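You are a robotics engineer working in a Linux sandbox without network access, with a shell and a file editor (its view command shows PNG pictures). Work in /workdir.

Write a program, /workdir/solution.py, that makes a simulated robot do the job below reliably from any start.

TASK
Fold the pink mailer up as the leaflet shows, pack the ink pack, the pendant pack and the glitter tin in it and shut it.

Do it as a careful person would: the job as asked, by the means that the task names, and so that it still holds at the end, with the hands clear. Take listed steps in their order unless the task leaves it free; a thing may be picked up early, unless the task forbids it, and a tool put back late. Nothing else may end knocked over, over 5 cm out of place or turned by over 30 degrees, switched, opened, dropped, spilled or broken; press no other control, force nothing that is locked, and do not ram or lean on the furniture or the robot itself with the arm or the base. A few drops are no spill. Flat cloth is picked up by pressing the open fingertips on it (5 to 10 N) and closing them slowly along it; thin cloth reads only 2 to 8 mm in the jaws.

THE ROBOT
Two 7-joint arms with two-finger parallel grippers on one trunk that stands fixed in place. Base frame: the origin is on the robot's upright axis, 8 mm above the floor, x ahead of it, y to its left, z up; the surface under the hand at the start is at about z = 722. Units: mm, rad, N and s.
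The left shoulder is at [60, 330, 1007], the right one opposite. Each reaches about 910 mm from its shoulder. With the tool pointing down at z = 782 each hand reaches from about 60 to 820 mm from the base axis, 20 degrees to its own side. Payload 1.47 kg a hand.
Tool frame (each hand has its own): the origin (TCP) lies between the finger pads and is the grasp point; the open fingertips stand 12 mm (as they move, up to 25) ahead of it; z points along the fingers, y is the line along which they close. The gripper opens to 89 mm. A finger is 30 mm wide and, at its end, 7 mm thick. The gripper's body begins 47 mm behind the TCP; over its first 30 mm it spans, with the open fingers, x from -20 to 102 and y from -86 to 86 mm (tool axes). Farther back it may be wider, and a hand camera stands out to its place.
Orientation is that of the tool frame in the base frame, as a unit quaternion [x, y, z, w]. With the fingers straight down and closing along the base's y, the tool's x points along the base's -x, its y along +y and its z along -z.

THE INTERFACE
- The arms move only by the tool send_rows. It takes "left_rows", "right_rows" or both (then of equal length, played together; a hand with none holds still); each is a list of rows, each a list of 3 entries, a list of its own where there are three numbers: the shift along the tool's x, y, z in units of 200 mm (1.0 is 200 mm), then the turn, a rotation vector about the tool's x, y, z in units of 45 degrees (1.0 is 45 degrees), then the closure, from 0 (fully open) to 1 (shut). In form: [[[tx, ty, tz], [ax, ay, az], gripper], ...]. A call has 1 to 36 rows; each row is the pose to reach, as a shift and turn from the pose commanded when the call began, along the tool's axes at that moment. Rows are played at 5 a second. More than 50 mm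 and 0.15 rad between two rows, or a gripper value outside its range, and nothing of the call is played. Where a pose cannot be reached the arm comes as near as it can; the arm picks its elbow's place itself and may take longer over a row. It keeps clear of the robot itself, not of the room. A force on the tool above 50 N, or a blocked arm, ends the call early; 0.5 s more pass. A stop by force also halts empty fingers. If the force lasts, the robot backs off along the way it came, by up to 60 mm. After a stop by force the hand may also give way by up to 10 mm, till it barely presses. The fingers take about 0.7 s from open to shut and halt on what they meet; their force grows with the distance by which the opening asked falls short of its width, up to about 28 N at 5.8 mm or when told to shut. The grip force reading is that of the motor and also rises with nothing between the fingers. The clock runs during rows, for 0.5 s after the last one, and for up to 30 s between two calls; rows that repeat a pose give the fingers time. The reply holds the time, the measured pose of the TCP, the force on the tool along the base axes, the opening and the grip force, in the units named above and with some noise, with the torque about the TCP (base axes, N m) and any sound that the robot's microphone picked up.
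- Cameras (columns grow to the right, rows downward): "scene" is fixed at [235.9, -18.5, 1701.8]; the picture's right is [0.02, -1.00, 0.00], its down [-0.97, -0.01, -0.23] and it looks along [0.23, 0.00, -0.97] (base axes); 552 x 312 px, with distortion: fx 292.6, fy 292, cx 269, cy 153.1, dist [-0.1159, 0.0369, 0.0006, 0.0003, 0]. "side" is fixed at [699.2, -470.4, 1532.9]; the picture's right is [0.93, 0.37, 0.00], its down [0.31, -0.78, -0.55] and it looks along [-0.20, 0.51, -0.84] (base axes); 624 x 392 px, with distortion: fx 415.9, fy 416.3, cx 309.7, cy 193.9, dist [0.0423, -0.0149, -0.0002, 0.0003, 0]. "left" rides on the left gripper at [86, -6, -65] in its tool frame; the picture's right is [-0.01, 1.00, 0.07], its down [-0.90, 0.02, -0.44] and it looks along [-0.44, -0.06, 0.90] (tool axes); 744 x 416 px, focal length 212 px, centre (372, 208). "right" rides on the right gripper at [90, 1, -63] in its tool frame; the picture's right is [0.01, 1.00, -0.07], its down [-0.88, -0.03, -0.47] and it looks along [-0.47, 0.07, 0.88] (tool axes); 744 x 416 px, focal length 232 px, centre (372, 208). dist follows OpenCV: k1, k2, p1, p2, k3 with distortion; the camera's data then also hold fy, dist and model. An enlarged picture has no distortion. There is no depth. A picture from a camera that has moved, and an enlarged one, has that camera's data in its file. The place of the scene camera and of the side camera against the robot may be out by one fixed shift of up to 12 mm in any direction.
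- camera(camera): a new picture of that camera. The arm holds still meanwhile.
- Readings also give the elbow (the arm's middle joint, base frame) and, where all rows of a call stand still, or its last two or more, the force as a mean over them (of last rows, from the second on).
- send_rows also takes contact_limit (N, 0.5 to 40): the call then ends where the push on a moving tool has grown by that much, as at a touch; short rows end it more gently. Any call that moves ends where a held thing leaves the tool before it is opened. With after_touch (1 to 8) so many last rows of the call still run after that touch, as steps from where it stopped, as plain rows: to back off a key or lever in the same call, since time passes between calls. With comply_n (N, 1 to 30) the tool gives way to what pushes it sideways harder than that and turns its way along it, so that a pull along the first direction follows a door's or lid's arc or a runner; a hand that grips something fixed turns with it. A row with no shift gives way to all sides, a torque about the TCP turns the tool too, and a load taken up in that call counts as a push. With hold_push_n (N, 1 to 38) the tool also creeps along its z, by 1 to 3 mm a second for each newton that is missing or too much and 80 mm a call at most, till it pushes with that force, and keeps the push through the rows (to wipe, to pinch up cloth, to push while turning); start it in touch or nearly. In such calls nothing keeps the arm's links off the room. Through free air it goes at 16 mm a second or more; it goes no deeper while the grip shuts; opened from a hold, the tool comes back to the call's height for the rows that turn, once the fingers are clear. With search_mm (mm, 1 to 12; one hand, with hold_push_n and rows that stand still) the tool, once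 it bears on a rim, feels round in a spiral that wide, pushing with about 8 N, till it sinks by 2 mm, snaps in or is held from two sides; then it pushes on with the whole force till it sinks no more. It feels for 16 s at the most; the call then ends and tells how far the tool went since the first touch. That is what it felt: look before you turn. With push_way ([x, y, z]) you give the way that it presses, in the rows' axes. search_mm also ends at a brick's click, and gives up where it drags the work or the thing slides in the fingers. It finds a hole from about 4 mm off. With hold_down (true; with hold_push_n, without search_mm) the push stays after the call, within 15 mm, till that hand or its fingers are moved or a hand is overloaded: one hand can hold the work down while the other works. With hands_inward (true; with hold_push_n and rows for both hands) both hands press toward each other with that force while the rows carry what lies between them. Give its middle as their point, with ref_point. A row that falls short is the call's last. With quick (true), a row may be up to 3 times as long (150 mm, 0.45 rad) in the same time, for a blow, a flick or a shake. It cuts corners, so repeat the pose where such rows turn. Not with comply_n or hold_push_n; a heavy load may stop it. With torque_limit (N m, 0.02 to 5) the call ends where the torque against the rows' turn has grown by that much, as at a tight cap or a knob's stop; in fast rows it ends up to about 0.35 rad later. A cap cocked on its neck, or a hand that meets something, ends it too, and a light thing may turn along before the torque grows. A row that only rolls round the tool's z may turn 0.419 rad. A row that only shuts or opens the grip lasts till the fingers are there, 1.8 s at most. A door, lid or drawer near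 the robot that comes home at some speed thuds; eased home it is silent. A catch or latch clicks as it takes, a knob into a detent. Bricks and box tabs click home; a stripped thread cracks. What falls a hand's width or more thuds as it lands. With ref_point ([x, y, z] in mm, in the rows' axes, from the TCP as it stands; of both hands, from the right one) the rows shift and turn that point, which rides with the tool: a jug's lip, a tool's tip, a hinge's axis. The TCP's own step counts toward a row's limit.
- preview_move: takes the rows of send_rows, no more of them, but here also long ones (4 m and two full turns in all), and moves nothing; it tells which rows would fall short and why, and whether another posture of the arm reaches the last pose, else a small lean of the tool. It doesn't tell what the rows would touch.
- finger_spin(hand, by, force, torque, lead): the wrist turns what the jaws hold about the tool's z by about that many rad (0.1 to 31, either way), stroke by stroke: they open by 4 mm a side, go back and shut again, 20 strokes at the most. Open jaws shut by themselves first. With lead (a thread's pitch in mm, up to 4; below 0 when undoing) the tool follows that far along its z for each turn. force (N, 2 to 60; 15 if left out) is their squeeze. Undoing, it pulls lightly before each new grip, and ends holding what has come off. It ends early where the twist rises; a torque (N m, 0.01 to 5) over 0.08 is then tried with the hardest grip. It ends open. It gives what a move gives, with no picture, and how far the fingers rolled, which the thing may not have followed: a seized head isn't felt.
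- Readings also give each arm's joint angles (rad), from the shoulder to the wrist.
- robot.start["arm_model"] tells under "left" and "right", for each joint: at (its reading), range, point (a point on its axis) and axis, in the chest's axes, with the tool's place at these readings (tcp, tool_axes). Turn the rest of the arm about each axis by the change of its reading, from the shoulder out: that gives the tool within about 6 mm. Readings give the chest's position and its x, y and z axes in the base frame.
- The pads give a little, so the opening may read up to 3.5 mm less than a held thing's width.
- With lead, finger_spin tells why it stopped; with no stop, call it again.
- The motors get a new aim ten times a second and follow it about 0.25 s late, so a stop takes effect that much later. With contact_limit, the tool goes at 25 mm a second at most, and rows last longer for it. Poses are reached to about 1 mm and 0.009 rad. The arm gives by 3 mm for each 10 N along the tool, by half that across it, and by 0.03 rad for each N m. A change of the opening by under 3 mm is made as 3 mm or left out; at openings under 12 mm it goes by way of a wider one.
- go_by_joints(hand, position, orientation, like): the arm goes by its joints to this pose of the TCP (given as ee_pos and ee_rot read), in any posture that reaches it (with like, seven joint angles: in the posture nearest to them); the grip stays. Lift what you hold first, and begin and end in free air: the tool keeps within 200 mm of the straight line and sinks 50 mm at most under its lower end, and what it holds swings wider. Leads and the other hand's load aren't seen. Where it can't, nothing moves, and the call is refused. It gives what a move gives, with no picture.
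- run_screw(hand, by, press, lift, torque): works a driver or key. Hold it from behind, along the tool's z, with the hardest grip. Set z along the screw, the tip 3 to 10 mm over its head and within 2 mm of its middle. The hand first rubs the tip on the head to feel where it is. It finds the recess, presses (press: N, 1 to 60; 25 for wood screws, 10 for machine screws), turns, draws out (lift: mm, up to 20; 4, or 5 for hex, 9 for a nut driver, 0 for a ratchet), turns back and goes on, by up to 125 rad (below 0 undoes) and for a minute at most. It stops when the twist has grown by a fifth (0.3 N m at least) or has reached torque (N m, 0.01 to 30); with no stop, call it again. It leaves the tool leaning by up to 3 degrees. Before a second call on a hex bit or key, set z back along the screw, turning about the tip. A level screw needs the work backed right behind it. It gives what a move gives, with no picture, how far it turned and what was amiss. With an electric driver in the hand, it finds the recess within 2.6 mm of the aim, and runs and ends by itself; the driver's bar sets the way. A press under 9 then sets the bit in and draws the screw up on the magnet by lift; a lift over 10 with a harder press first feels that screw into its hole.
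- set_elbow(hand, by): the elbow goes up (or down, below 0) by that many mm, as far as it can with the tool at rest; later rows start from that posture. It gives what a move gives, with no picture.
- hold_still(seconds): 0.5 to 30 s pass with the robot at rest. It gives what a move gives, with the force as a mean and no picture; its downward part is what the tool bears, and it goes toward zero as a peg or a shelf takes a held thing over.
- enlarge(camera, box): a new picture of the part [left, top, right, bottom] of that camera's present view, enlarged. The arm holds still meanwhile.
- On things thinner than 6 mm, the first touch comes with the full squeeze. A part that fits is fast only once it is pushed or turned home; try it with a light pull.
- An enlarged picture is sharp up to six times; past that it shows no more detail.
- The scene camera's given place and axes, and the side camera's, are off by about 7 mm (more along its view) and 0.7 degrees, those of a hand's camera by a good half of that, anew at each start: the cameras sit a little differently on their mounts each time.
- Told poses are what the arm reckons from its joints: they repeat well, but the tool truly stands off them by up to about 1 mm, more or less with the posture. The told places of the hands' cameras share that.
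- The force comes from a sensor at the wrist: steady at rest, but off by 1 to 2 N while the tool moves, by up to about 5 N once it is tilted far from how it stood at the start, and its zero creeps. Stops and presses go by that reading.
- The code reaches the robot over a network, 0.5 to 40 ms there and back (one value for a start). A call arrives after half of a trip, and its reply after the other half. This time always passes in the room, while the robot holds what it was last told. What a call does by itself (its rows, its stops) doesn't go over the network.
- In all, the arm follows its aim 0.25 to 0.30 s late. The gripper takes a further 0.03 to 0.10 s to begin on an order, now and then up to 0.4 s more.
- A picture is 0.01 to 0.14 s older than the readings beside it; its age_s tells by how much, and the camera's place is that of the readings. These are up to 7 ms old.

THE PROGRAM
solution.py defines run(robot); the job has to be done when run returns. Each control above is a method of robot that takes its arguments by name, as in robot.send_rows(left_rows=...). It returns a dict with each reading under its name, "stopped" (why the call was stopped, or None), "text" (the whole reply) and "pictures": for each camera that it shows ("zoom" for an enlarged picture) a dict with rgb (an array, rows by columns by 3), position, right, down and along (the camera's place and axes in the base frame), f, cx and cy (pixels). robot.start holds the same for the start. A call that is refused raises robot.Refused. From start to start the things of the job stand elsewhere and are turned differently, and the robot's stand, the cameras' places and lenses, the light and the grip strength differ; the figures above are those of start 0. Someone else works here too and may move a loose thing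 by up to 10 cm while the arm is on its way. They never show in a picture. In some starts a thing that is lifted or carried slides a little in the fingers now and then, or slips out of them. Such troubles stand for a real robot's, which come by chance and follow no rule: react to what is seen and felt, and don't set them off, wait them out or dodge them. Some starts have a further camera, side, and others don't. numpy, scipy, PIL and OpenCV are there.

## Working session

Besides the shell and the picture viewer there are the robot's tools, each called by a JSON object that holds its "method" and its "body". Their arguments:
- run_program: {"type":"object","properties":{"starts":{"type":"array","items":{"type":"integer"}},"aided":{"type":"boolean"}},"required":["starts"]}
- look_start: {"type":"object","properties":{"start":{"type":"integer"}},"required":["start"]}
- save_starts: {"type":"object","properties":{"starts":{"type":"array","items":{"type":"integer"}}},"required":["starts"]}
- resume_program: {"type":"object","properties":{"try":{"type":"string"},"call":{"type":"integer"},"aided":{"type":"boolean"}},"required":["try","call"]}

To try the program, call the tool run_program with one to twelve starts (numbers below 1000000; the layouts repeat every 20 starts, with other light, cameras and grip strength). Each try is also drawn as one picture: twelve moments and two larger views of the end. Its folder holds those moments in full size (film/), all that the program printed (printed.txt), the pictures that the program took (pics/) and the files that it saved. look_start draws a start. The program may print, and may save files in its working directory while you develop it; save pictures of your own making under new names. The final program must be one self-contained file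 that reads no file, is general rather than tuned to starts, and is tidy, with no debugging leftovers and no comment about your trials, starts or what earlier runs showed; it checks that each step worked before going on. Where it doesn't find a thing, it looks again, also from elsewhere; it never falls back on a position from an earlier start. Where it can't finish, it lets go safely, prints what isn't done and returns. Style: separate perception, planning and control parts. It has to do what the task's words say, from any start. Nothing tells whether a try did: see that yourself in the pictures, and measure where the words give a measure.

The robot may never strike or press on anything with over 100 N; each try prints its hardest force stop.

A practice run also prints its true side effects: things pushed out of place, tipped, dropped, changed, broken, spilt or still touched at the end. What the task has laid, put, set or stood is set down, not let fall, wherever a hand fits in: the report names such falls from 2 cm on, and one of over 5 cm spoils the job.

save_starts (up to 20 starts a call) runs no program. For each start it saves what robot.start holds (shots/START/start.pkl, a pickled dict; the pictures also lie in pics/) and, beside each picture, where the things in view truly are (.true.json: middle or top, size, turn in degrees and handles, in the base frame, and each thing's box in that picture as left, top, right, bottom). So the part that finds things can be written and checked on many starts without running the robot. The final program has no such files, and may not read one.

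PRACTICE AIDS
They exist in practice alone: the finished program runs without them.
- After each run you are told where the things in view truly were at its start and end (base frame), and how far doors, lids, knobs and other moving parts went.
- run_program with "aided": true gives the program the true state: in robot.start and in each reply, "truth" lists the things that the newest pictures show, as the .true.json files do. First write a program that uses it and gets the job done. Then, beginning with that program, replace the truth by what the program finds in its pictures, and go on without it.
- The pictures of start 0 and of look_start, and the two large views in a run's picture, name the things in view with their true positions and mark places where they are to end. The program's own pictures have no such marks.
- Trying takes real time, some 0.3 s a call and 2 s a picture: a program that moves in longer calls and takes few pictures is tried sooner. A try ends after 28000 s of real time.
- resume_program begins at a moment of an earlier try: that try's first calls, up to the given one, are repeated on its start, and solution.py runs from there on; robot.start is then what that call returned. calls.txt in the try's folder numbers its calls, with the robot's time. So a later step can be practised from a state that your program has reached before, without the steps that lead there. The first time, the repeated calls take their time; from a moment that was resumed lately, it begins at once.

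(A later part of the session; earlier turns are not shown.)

View /workdir/v/b.png

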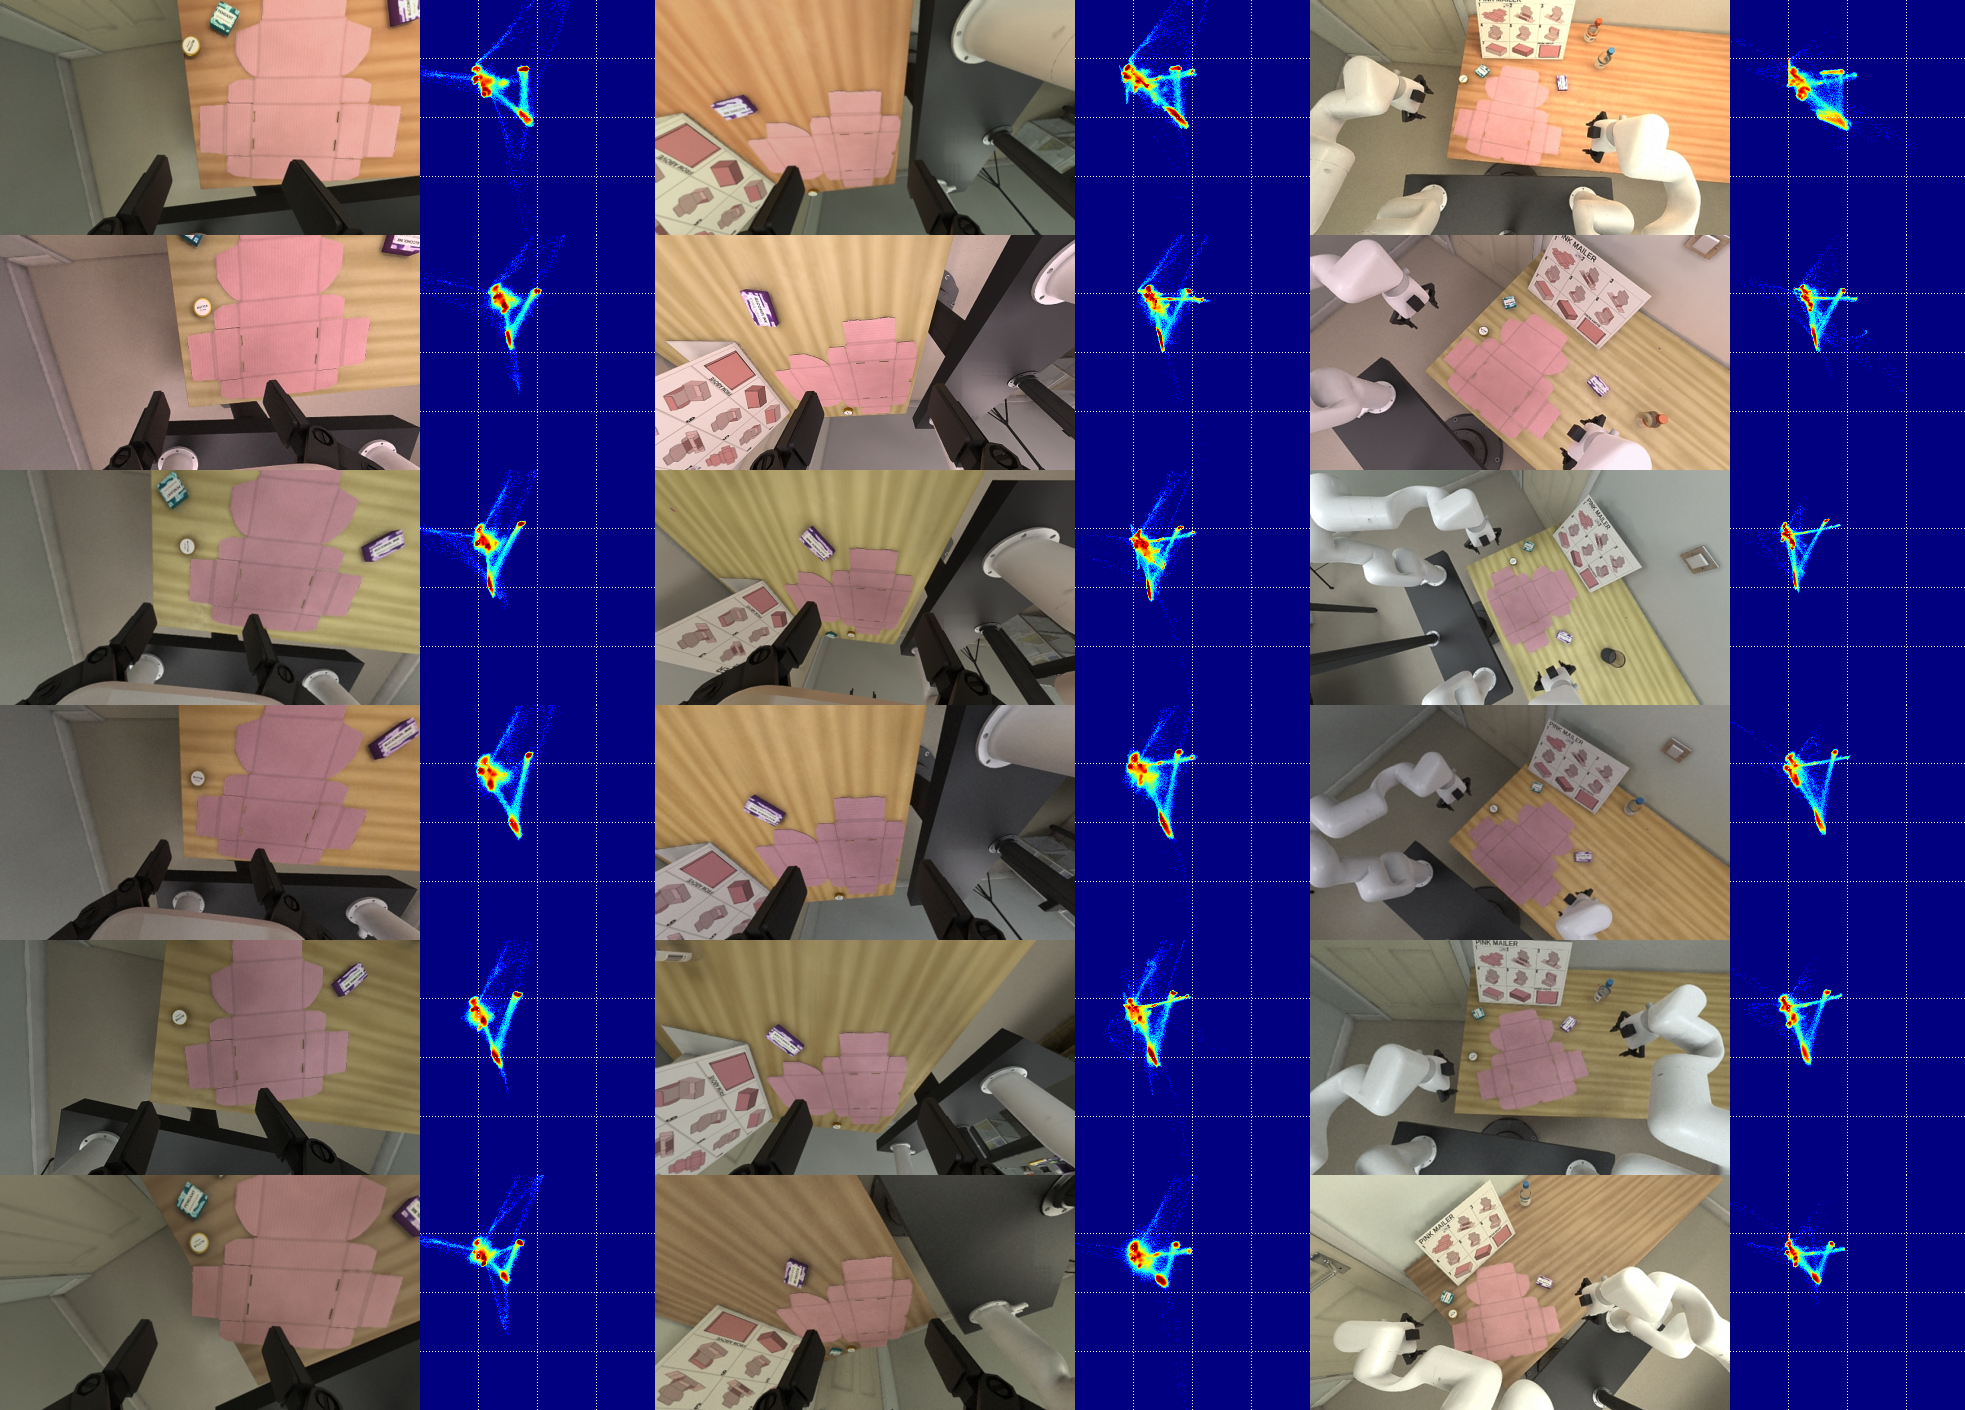

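```bash
cd /workdir && ls && ls src dev && wc -l src/* dev/*.py
```

```text
dev
pics
runs
shots
solution.py
src
start0
v
dev:
coll.py
e1.py
e10.py
e11.py
e12.py
e13.py
e14.py
e15.py
e16.py
e17.py
e18.py
e19.py
e2.py
e20.py
e21.py
e22.py
e23.py
e3.py
e4.py
e5.py
e6.py
e7.py
e8.py
e9.py
kin.py
lib.py
log.txt
mk.py
rect.py
show.py
t1.py
xlib.py

src:
00_base.py
10_model.py
20_perception.py
   59 src/00_base.py
  141 src/10_model.py
  233 src/20_perception.py
   82 dev/coll.py
   21 dev/e1.py
   16 dev/e10.py
   12 dev/e11.py
   20 dev/e12.py
   21 dev/e13.py
   15 dev/e14.py
   19 dev/e15.py
   12 dev/e16.py
   10 dev/e17.py
   18 dev/e18.py
   24 dev/e19.py
   34 dev/e2.py
   23 dev/e20.py
   27 dev/e21.py
   22 dev/e22.py
   15 dev/e23.py
   39 dev/e3.py
   46 dev/e4.py
   25 dev/e5.py
   21 dev/e6.py
   25 dev/e7.py
   21 dev/e8.py
   17 dev/e9.py
   36 dev/kin.py
   20 dev/lib.py
   11 dev/mk.py
   15 dev/rect.py
    9 dev/show.py
   19 dev/t1.py
  233 dev/xlib.py
 1361 total
```

```bash
cd /workdir && cat src/00_base.py src/10_model.py src/20_perception.py
```

```text
"""Folds the pink mailer as its leaflet shows, packs three things in it and shuts it.

Parts: geometry, models, perception, planning, control, the job.
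Lengths are in mm and angles in degrees. Most places are given in the mailer's frame: the origin
lies on the table under the middle of its floor, u points to the lid, v to the left and w up.
"""
from collections import namedtuple

import cv2
import numpy as np
from scipy.spatial.transform import Rotation

# ======================================================================== geometry

U, V, W = np.eye(3)
HANDS = ("left", "right")
SIDE = {"left": 1, "right": -1}
OTHER = {"left": "right", "right": "left"}


class Trouble(Exception):
    """A step did not go as planned."""


def vec(*values):
    return np.array(values, float)


def sin(angle):
    return np.sin(np.radians(angle))


def cos(angle):
    return np.cos(np.radians(angle))


def wrap(angle, period=360):
    return (angle + period / 2) % period - period / 2


def steps(first, last, size):
    """Evenly spaced values from first to last, at most size apart."""
    return np.linspace(first, last, int(np.ceil(abs(last - first) / size)) + 1)


def turn(axis, angle):
    """The rotation about a unit axis."""
    x, y, z = axis
    cross = np.array([[0, -z, y], [z, 0, -x], [-y, x, 0]], float)
    return np.eye(3) + sin(angle) * cross + (1 - cos(angle)) * cross @ cross


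def rectangle(u0, u1, v0, v1):
    return [(u0, v0), (u1, v0), (u1, v1), (u0, v1)]


def raised(outline, height):
    """Plane points as points in space at one height."""
    return np.c_[np.asarray(outline, float), np.full(len(outline), float(height))]
# ======================================================================== models

CARD = 3.0                   # thickness; the creases lie at half of it
FLOOR_U, FLOOR_V = 71.4, 113.3
WALL = 68.0                  # from crease to crease
RIM = WALL + CARD / 2        # height of the upper creases
EAR_V, WING_V = 110.0, 102.3
LID, LEDGE = 140.0, 6.6


class Panel:
    """A flat convex piece of the blank that is creased to its parent."""

    def __init__(self, parent, pivot, axis, outline, creased):
        self.parent, self.pivot, self.axis = parent, vec(*pivot, CARD / 2), axis
        self.outline = np.array(outline, float)
        along = np.roll(self.outline, -1, 0) - self.outline
        outward = along[:, ::-1] * (1, -1) / np.linalg.norm(along, axis=1)[:, None]
        outward *= np.sign(((self.outline - self.outline.mean(0)) * outward).sum(1))[:, None]
        self.normals = np.vstack([W, -W, raised(outward, 0)])
        self.offsets = np.r_[CARD, 0, (outward * self.outline).sum(1)]
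        self.is_cut = np.array([False, False] + [i not in creased for i in range(len(along))])
        marks = []
        for corner, edge, normal in zip(self.outline, along, outward):
            length = np.linalg.norm(edge)
            count = int(length / 7)
            marks += [(*(corner + edge * (i + 0.5) / count), face, *(edge / length), 0, *normal, 0)
                      for i in range(count) for face in (0, CARD)]
        self.marks = np.reshape(marks, (-1, 3, 3))     # point, direction of its edge, outward

    def distance(self, points):
        """A lower bound of the points' distances from the panel, in the panel's frame."""
        return (points @ self.normals.T - self.offsets).max(1)


def make_panels():
    back, top = FLOOR_U + WALL, FLOOR_V + WALL
    tuck, inner = back + LID, top + LEDGE
    corner = [(tuck + 38 + 24 * sin(a), 76 + 24 * cos(a)) for a in (0, 30, 60, 90)]
    flap = [(tuck, -100), (tuck, 100)] + corner + [(u, -v) for u, v in corner[::-1]]
    ear = [(74, EAR_V), (137, EAR_V), (134, 153), (121, 177), (78, 177)]
    wing = [(274, WING_V), (141, WING_V), (150, 124), (165, 139), (183, 151), (200, 160), (251, 160)]
    panels = {
        "floor": Panel(None, (0, 0), W, rectangle(-FLOOR_U, FLOOR_U, -FLOOR_V, FLOOR_V), (0, 1, 2, 3)),
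        "front": Panel("floor", (-FLOOR_U, 0), V, rectangle(-139, -FLOOR_U, -EAR_V, EAR_V), (0, 1, 2)),
        "back": Panel("floor", (FLOOR_U, 0), -V, rectangle(FLOOR_U, back, -EAR_V, EAR_V), (0, 1, 2, 3)),
        "lid": Panel("back", (back, 0), -V, rectangle(back, tuck, -WING_V, WING_V), (0, 1, 2, 3)),
        "flap": Panel("lid", (tuck, 0), -V, flap, (0,)),
    }
    for hand, side in SIDE.items():
        for name, parent, v, outline, creased in (
                ("front ear", "front", EAR_V, np.multiply(ear, (-1, 1)), (0,)),
                ("back ear", "back", EAR_V, ear, (0,)),
                ("outer", "floor", FLOOR_V, rectangle(-73, 73, FLOOR_V, top), (0, 2)),
                ("ledge", hand + " outer", top, rectangle(-68.7, 68.7, top, inner), (0, 2)),
                ("inner", hand + " ledge", inner, [(-68.5, inner), (68.5, inner), (65.7, 254), (-65.7, 254)], (0,)),
                ("wing", "lid", WING_V, wing, (0,))):
            panels[f"{hand} {name}"] = Panel(parent, (0, side * v), side * U, np.multiply(outline, (1, side)), creased)
        wall = panels[hand + " inner"]
        wall.marks = wall.marks[abs(abs(wall.marks[:, 0, 0]) - 38) > 17]     # the tabs stand out here
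    return panels


PANELS = make_panels()
NOTHING, FACE, CUT = range(3)


class Mailer:
    """Where the mailer stands and how far each of its creases is bent."""

    def __init__(self, origin, yaw, bends=None):
        self.origin, self.yaw, self.axes = np.array(origin, float), yaw, turn(W, yaw)
        self.bends = dict.fromkeys(PANELS, 0.0) | (bends or {})

    def bent(self, bends):
        return Mailer(self.origin, self.yaw, self.bends | bends)

    def world(self, points):
        return self.origin + np.asarray(points) @ self.axes.T

    def local(self, points):
        return (points - self.origin) @ self.axes

    def frames(self):
        """For each panel the rotation and shift from the flat blank to the base frame."""
        frames = {None: (self.axes, self.origin)}
        for name, panel in PANELS.items():
            axes, shift = frames[panel.parent]
            bend = turn(panel.axis, self.bends[name])
            frames[name] = (axes @ bend, shift + axes @ (panel.pivot - bend @ panel.pivot))
        del frames[None]
        return frames

    def outlines(self):
        return [raised(PANELS[name].outline, CARD / 2) @ axes.T + shift
                for name, (axes, shift) in self.frames().items()]

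    def distance(self, points):
        return np.min([PANELS[name].distance((points - shift) @ axes)
                       for name, (axes, shift) in self.frames().items()], axis=0)

    def cast(self, eye, rays):
        """What each ray from the eye meets first, and after how many of its lengths."""
        depth, kind = np.full(len(rays), np.inf), np.full(len(rays), NOTHING)
        for name, (axes, shift) in self.frames().items():
            panel = PANELS[name]
            normals = panel.normals @ axes.T
            slope = normals @ rays.T + 1e-12
            meet = (panel.offsets - normals @ (eye - shift))[:, None] / slope
            entries = np.where(slope < 0, meet, -np.inf)
            entry = entries.max(0)
            hit = (entry > 0) & (entry < np.where(slope > 0, meet, np.inf).min(0)) & (entry < depth)
            depth[hit] = entry[hit]
            kind[hit] = np.where(panel.is_cut[entries[:, hit].argmax(0)], CUT, FACE)
        return kind, depth


OPEN = 89.0                  # the jaws' full opening
TIP = 25.0                   # from the TCP to the shut fingertips
FINGER = 15.5                # half a finger's width


def setback(gap):
    """How far the fingertips draw back as the jaws open."""
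    return 54.4 - np.sqrt(55 ** 2 - (gap / 2 - 8.5) ** 2)


def hand_blocks(gap):
    """The hand as blocks (x0, x1, y0, y1, z0, z1) in tool axes, from the shut fingertips."""
    half, z = gap / 2, -setback(gap)
    blocks = [(-21, 21, -32, 32, -100, -72), (-36, 36, -52, 52, -175, -100), (-57, -30, -22, 22, -143, -105),
              (30, 80, -7, 7, -125, -108), (72, 112, -20, 20, -125, -86), (-42, 42, -42, 42, -300, -175)]
    finger = [(FINGER, half, half + 7, z - 12, z), (FINGER, half, half + 14, z - 40, z - 12),
              (FINGER, half + 2, half + 26, z - 54, z - 40), (FINGER, half + 8, half + 34, z - 68, z - 54),
              (11, 30, 52 + 0.8 * half, -115, -60 - 0.6 * half)]
    return blocks + [(-x, x, side * y0, side * y1, z0, z1) for x, y0, y1, z0, z1 in finger for side in (1, -1)]


def block_points(block, spacing=1000):
    grid = np.meshgrid(*(steps(low, high, spacing) for low, high in np.reshape(block, (3, 2))))
    return np.stack(grid, -1).reshape(-1, 3)
# ======================================================================== perception

class Camera:
    """What has been learnt about one camera: the error of its told place, and its colours."""

    def __init__(self, name):
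        self.name = name
        self.error = np.zeros(6)
        self.spread = np.repeat((4.0, 0.5) if name in HANDS else (15.0, 0.8), 3)
        self.grey = self.unmix = None


def chroma(rgb):
    """Red and blue against green, whatever the brightness."""
    level = np.log(rgb + 8)
    return level[..., ::2] - level[..., 1:2]


class View:
    """One undistorted picture."""

    def __init__(self, camera, picture, robot_parts=()):
        self.camera = camera
        self.rgb = np.asarray(picture["rgb"], np.float32)
        self.position = vec(*picture["position"])
        self.axes = np.c_[picture["right"], picture["down"], picture["along"]]
        self.f, self.centre = picture["f"], vec(picture["cx"], picture["cy"]) - 0.5
        self.robot = self.cover(robot_parts)

    def place(self, error=None):
        error = self.camera.error if error is None else error
        return (self.position + self.axes @ error[:3],
                self.axes @ Rotation.from_rotvec(error[3:], degrees=True).as_matrix())

    def project(self, points, error=None):
        """The points' pixels and depths."""
        eye, axes = self.place(error)
        seen = (points - eye) @ axes
        return self.centre + self.f * seen[..., :2] / np.maximum(seen[..., 2:], 5), seen[..., 2]

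    def rays(self, pixels):
        return raised((pixels - self.centre) / self.f, 1) @ self.place()[1].T

    def cover(self, bodies):
        """A mask of the pixels that these convex bodies hide."""
        mask = np.zeros(self.rgb.shape[:2], np.uint8)
        for body in bodies:
            pixels, depth = self.project(body)
            if depth.max() > 25:
                cv2.fillConvexPoly(mask, cv2.convexHull(np.int32(np.round(pixels.clip(-9000, 9000)))), 1)
        return mask

    def colours(self, pixels):
        """The colours at these pixels; not a number off the picture and on the robot."""
        rgb = np.where(self.robot[..., None], np.float32("nan"), self.rgb)
        return cv2.remap(rgb, np.float32(pixels), None, cv2.INTER_LINEAR, borderValue=(np.nan,) * 3)

    def shares(self, rgb):
        """How much of the card's colour and of the table's there is in each colour."""
        shares = (chroma(rgb) - self.camera.grey) @ self.camera.unmix
        return shares[..., 0], shares[..., 1]


class Plan:
    """A grid on a level plane, to look at pictures from straight above."""

    def __init__(self, middle, reach, cell):
        self.cell, self.corner = cell, middle - vec(reach, reach, 0)
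        count = int(2 * reach / cell) + 1
        columns, rows = np.meshgrid(np.arange(count), np.arange(count))
        self.points = self.corner + cell * np.dstack([columns, rows, 0 * rows])

    def colours(self, view):
        return view.colours(view.project(self.points)[0])

    def shadow(self, view, outlines):
        """A mask of the cells that these outlines hide from the view's camera."""
        eye, mask = view.place()[0], np.zeros(self.points.shape[:2], np.uint8)
        for outline in outlines:
            drop = np.maximum(eye[2] - outline[:, 2:], 10)
            cells = (eye + (outline - eye) * (eye[2] - self.corner[2]) / drop - self.corner)[:, :2] / self.cell
            cv2.fillConvexPoly(mask, np.int32(np.round(cells * 8)), 1, shift=3)
        return mask


def grown(mask, cells):
    return cv2.dilate(np.uint8(mask), cv2.getStructuringElement(cv2.MORPH_ELLIPSE, (2 * cells + 1,) * 2)) > 0


def sweep_for_mailer(view, mailer, reach, yaws):
    """The place within reach at which the mailer's outline best matches what is pink in the view."""
    cell, half = 5, 400
    plan = Plan(mailer.origin, reach + half, cell)
    pink = chroma(plan.colours(view)).sum(-1)
    pink = np.float32(np.nan_to_num(pink - np.nanmedian(pink)).clip(-0.3, 0.5))
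    stencil, found = Plan(mailer.origin, half, cell), []
    for yaw in yaws:
        inside = stencil.shadow(view, Mailer(mailer.origin, yaw, mailer.bends).outlines()) > 0
        around = grown(inside, 4) & ~inside
        match = cv2.matchTemplate(pink, np.float32(inside / inside.sum() - around / around.sum()), cv2.TM_CCORR)
        _, score, _, best = cv2.minMaxLoc(match)
        found.append((score, Mailer(mailer.origin + vec(*best, 0) * cell - vec(reach, reach, 0), yaw, mailer.bends)))
    return max(found, key=lambda entry: entry[0])


def learn_colours(view, mailer):
    """Takes the colours of card, table and grey things from a view of the mailer."""
    plan = Plan(mailer.world((100, 0, 0)), 330, 4)
    tints, inside = chroma(plan.colours(view)), plan.shadow(view, mailer.outlines()) > 0
    card = np.nanmedian(tints[~grown(~inside, 4)], axis=0)
    table = np.nanmedian(tints[grown(inside, 12) & ~grown(inside, 4)], axis=0)
    tints = chroma(view.rgb[::3, ::3]).reshape(-1, 2)
    rest = tints[(np.linalg.norm(tints - card, axis=1) > 0.15) & (np.linalg.norm(tints - table, axis=1) > 0.15)]
    if len(rest) < 100:
        raise Trouble(f"the {view.camera.name} camera doesn't show the mailer")
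    view.camera.grey = np.median(rest, axis=0)
    view.camera.unmix = np.linalg.pinv(np.array([card, table]) - view.camera.grey, 0.08)


Borders = namedtuple("Borders", "panel point pixel normal scale")


def borders(view, mailer, names=PANELS):
    """The points at which the view should show the card's pink end, with the way out of the pink."""
    frames, order = mailer.frames(), list(PANELS)
    panel = np.concatenate([np.full(len(PANELS[name].marks), order.index(name)) for name in names])
    point = np.vstack([PANELS[name].marks[:, 0] for name in names])
    marks = np.vstack([PANELS[name].marks @ frames[name][0].T + np.outer(U, frames[name][1]) for name in names])
    pixel, depth = view.project(marks[:, 0])
    along = view.project(marks[:, 0] + marks[:, 1])[0] - pixel
    outward = view.project(marks[:, 0] + marks[:, 2])[0] - pixel
    normal = along[:, ::-1] * (1, -1) / (np.linalg.norm(along, axis=1)[:, None] + 1e-9)
    normal *= np.sign((normal * outward).sum(1))[:, None]
    keep = np.flatnonzero((depth > 30) & (pixel > 2).all(1) & (pixel < vec(*view.rgb.shape[1::-1]) - 3).all(1))
    aside = np.vstack([pixel[keep] + normal[keep] * offset for offset in (-2.5, -0.05, 0.5, 2)])
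    kind, reach = (np.reshape(values, (4, -1)) for values in mailer.cast(view.place()[0], view.rays(aside)))
    keep = keep[(kind[:2] == FACE).all(0) & (kind[2:] != FACE).all(0) & (abs(reach[1] - depth[keep]) < 2.5)]
    return Borders(panel[keep], point[keep], pixel[keep], normal[keep], view.f / depth[keep])


def border_misses(view, expected, reach):
    """How many pixels out from each expected border the pink does end.

    It is infinite where no end lies within reach (mm), and not a number where the view is blocked.
    """
    if not len(expected.pixel):
        return np.zeros(0)
    limit = np.clip(reach * expected.scale, 2.5, 40)
    offsets = np.arange(-int(limit.max()) - 4, int(limit.max()) + 5)
    lines = expected.pixel[:, None] + offsets[:, None] * expected.normal[:, None]
    along = (expected.normal[:, ::-1] * (1, -1) * np.clip(expected.scale, 0.6, 3)[:, None])[:, None]
    strips = view.colours(np.hstack([lines + along * shift for shift in (-3, -1.5, 0, 1.5, 3)]))
    card = view.shares(strips.reshape(len(lines), 5, -1, 3).mean(1))[0].clip(0, 1.3)
    fall = (card[:, :-4] + card[:, 1:-3] - card[:, 3:-1] - card[:, 4:]) / 2
    sharp = card[:, 1:-3] - card[:, 3:-1] + fall / 2
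    before, here, after = sharp[:, :-2], sharp[:, 1:-1], sharp[:, 2:]
    places = offsets[3:-3] + (after - before) / (2 * np.maximum(2 * here - before - after, 1e-6))
    peaks = (here >= before) & (here > after) & (fall[:, 1:-1] > 0.4) & (abs(places) < limit[:, None])
    places = np.where(peaks, places, np.inf)
    misses = places[np.arange(len(places)), abs(places).argmin(1)]
    return np.where(np.isnan(here[:, here.shape[1] // 2]), np.nan, misses)


def agreement(views, mailer, names=PANELS, slack=2.0):
    """How many of the expected borders the views bear out, and how many they don't."""
    found = missing = 0.0
    for view in views:
        expected = borders(view, mailer, names)
        misses = border_misses(view, expected, 2 * slack) / np.maximum(slack * expected.scale, 1.2)
        fits = np.exp(-misses[~np.isnan(misses)] ** 2 / 2)
        found, missing = found + fits.sum(), missing + (1 - fits).sum()
    return found, missing


def carried_by(crease):
    """The panels that a crease moves."""
    names = [crease]
    for name, panel in PANELS.items():
        if panel.parent in names:
            names.append(name)
    return names


def scan_crease(views, mailer, crease, angles):
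    """The mailer with that crease at the angle which the views bear out best."""
    def merit(angle):
        found, missing = agreement(views, mailer.bent({crease: angle}), carried_by(crease), 3.0)
        return found - 0.4 * missing - 0.02 * abs(angle - mailer.bends[crease])
    return mailer.bent({crease: max(angles, key=merit)})


def fit_mailer(views, prior, creases=(), reaches=(12, 7, 4, 2.5), calibrate=False):
    """Adjusts the mailer's place and these creases till its borders lie on those in the views.

    With calibrate, the table's height and the cameras' errors are adjusted as well.
    """
    cameras = list(dict.fromkeys(view.camera for view in views)) if calibrate else []
    spread = np.concatenate([(15, 15, 20 if calibrate else 0.05, 5), np.full(len(creases), 4.0)]
                            + [camera.spread for camera in cameras])
    values = np.concatenate([np.zeros(4 + len(creases))] + [camera.error for camera in cameras])

    def unpack(values):
        bends = {name: prior.bends[name] + change for name, change in zip(creases, values[4:])}
        return (Mailer(prior.origin + values[:3], prior.yaw + values[3], prior.bends | bends),
                dict(zip(cameras, values[4 + len(creases):].reshape(-1, 6))))

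    def residuals(values):
        mailer, errors = unpack(values)
        axes, shifts = map(np.array, zip(*mailer.frames().values()))
        parts = []
        for view, seen in matches:
            points = np.einsum("nij,nj->ni", axes[seen.panel], seen.point) + shifts[seen.panel]
            miss = ((view.project(points, errors.get(view.camera))[0] - seen.pixel) * seen.normal).sum(1)
            parts.append(miss / np.hypot(0.5, 0.6 * seen.scale))
        return np.concatenate(parts)

    for reach in reaches:
        matches = []
        for view in views:
            expected = borders(view, unpack(values)[0])
            misses = border_misses(view, expected, reach)
            seen = Borders(*(field[np.isfinite(misses)] for field in expected))
            matches.append((view, seen._replace(pixel=seen.pixel + seen.normal * misses[np.isfinite(misses), None])))
        start, nudges = residuals(values), 0.01 * np.eye(len(values))
        slopes = np.array([residuals(values + nudge) - start for nudge in nudges]).T / 0.01
        change = np.zeros(len(values))
        for width in (reach / 2, reach / 3, reach / 4, reach / 4, reach / 4):
            weighted = slopes.T * 0.25 / (1 + ((start + slopes @ change) / max(width, 1)) ** 2)
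            change = np.linalg.solve(weighted @ slopes + np.diag(spread ** -2.0), -weighted @ start - values / spread ** 2)
        values = values + change
        for camera, error in unpack(values)[1].items():
            camera.error = error
    return unpack(values)[0]
```

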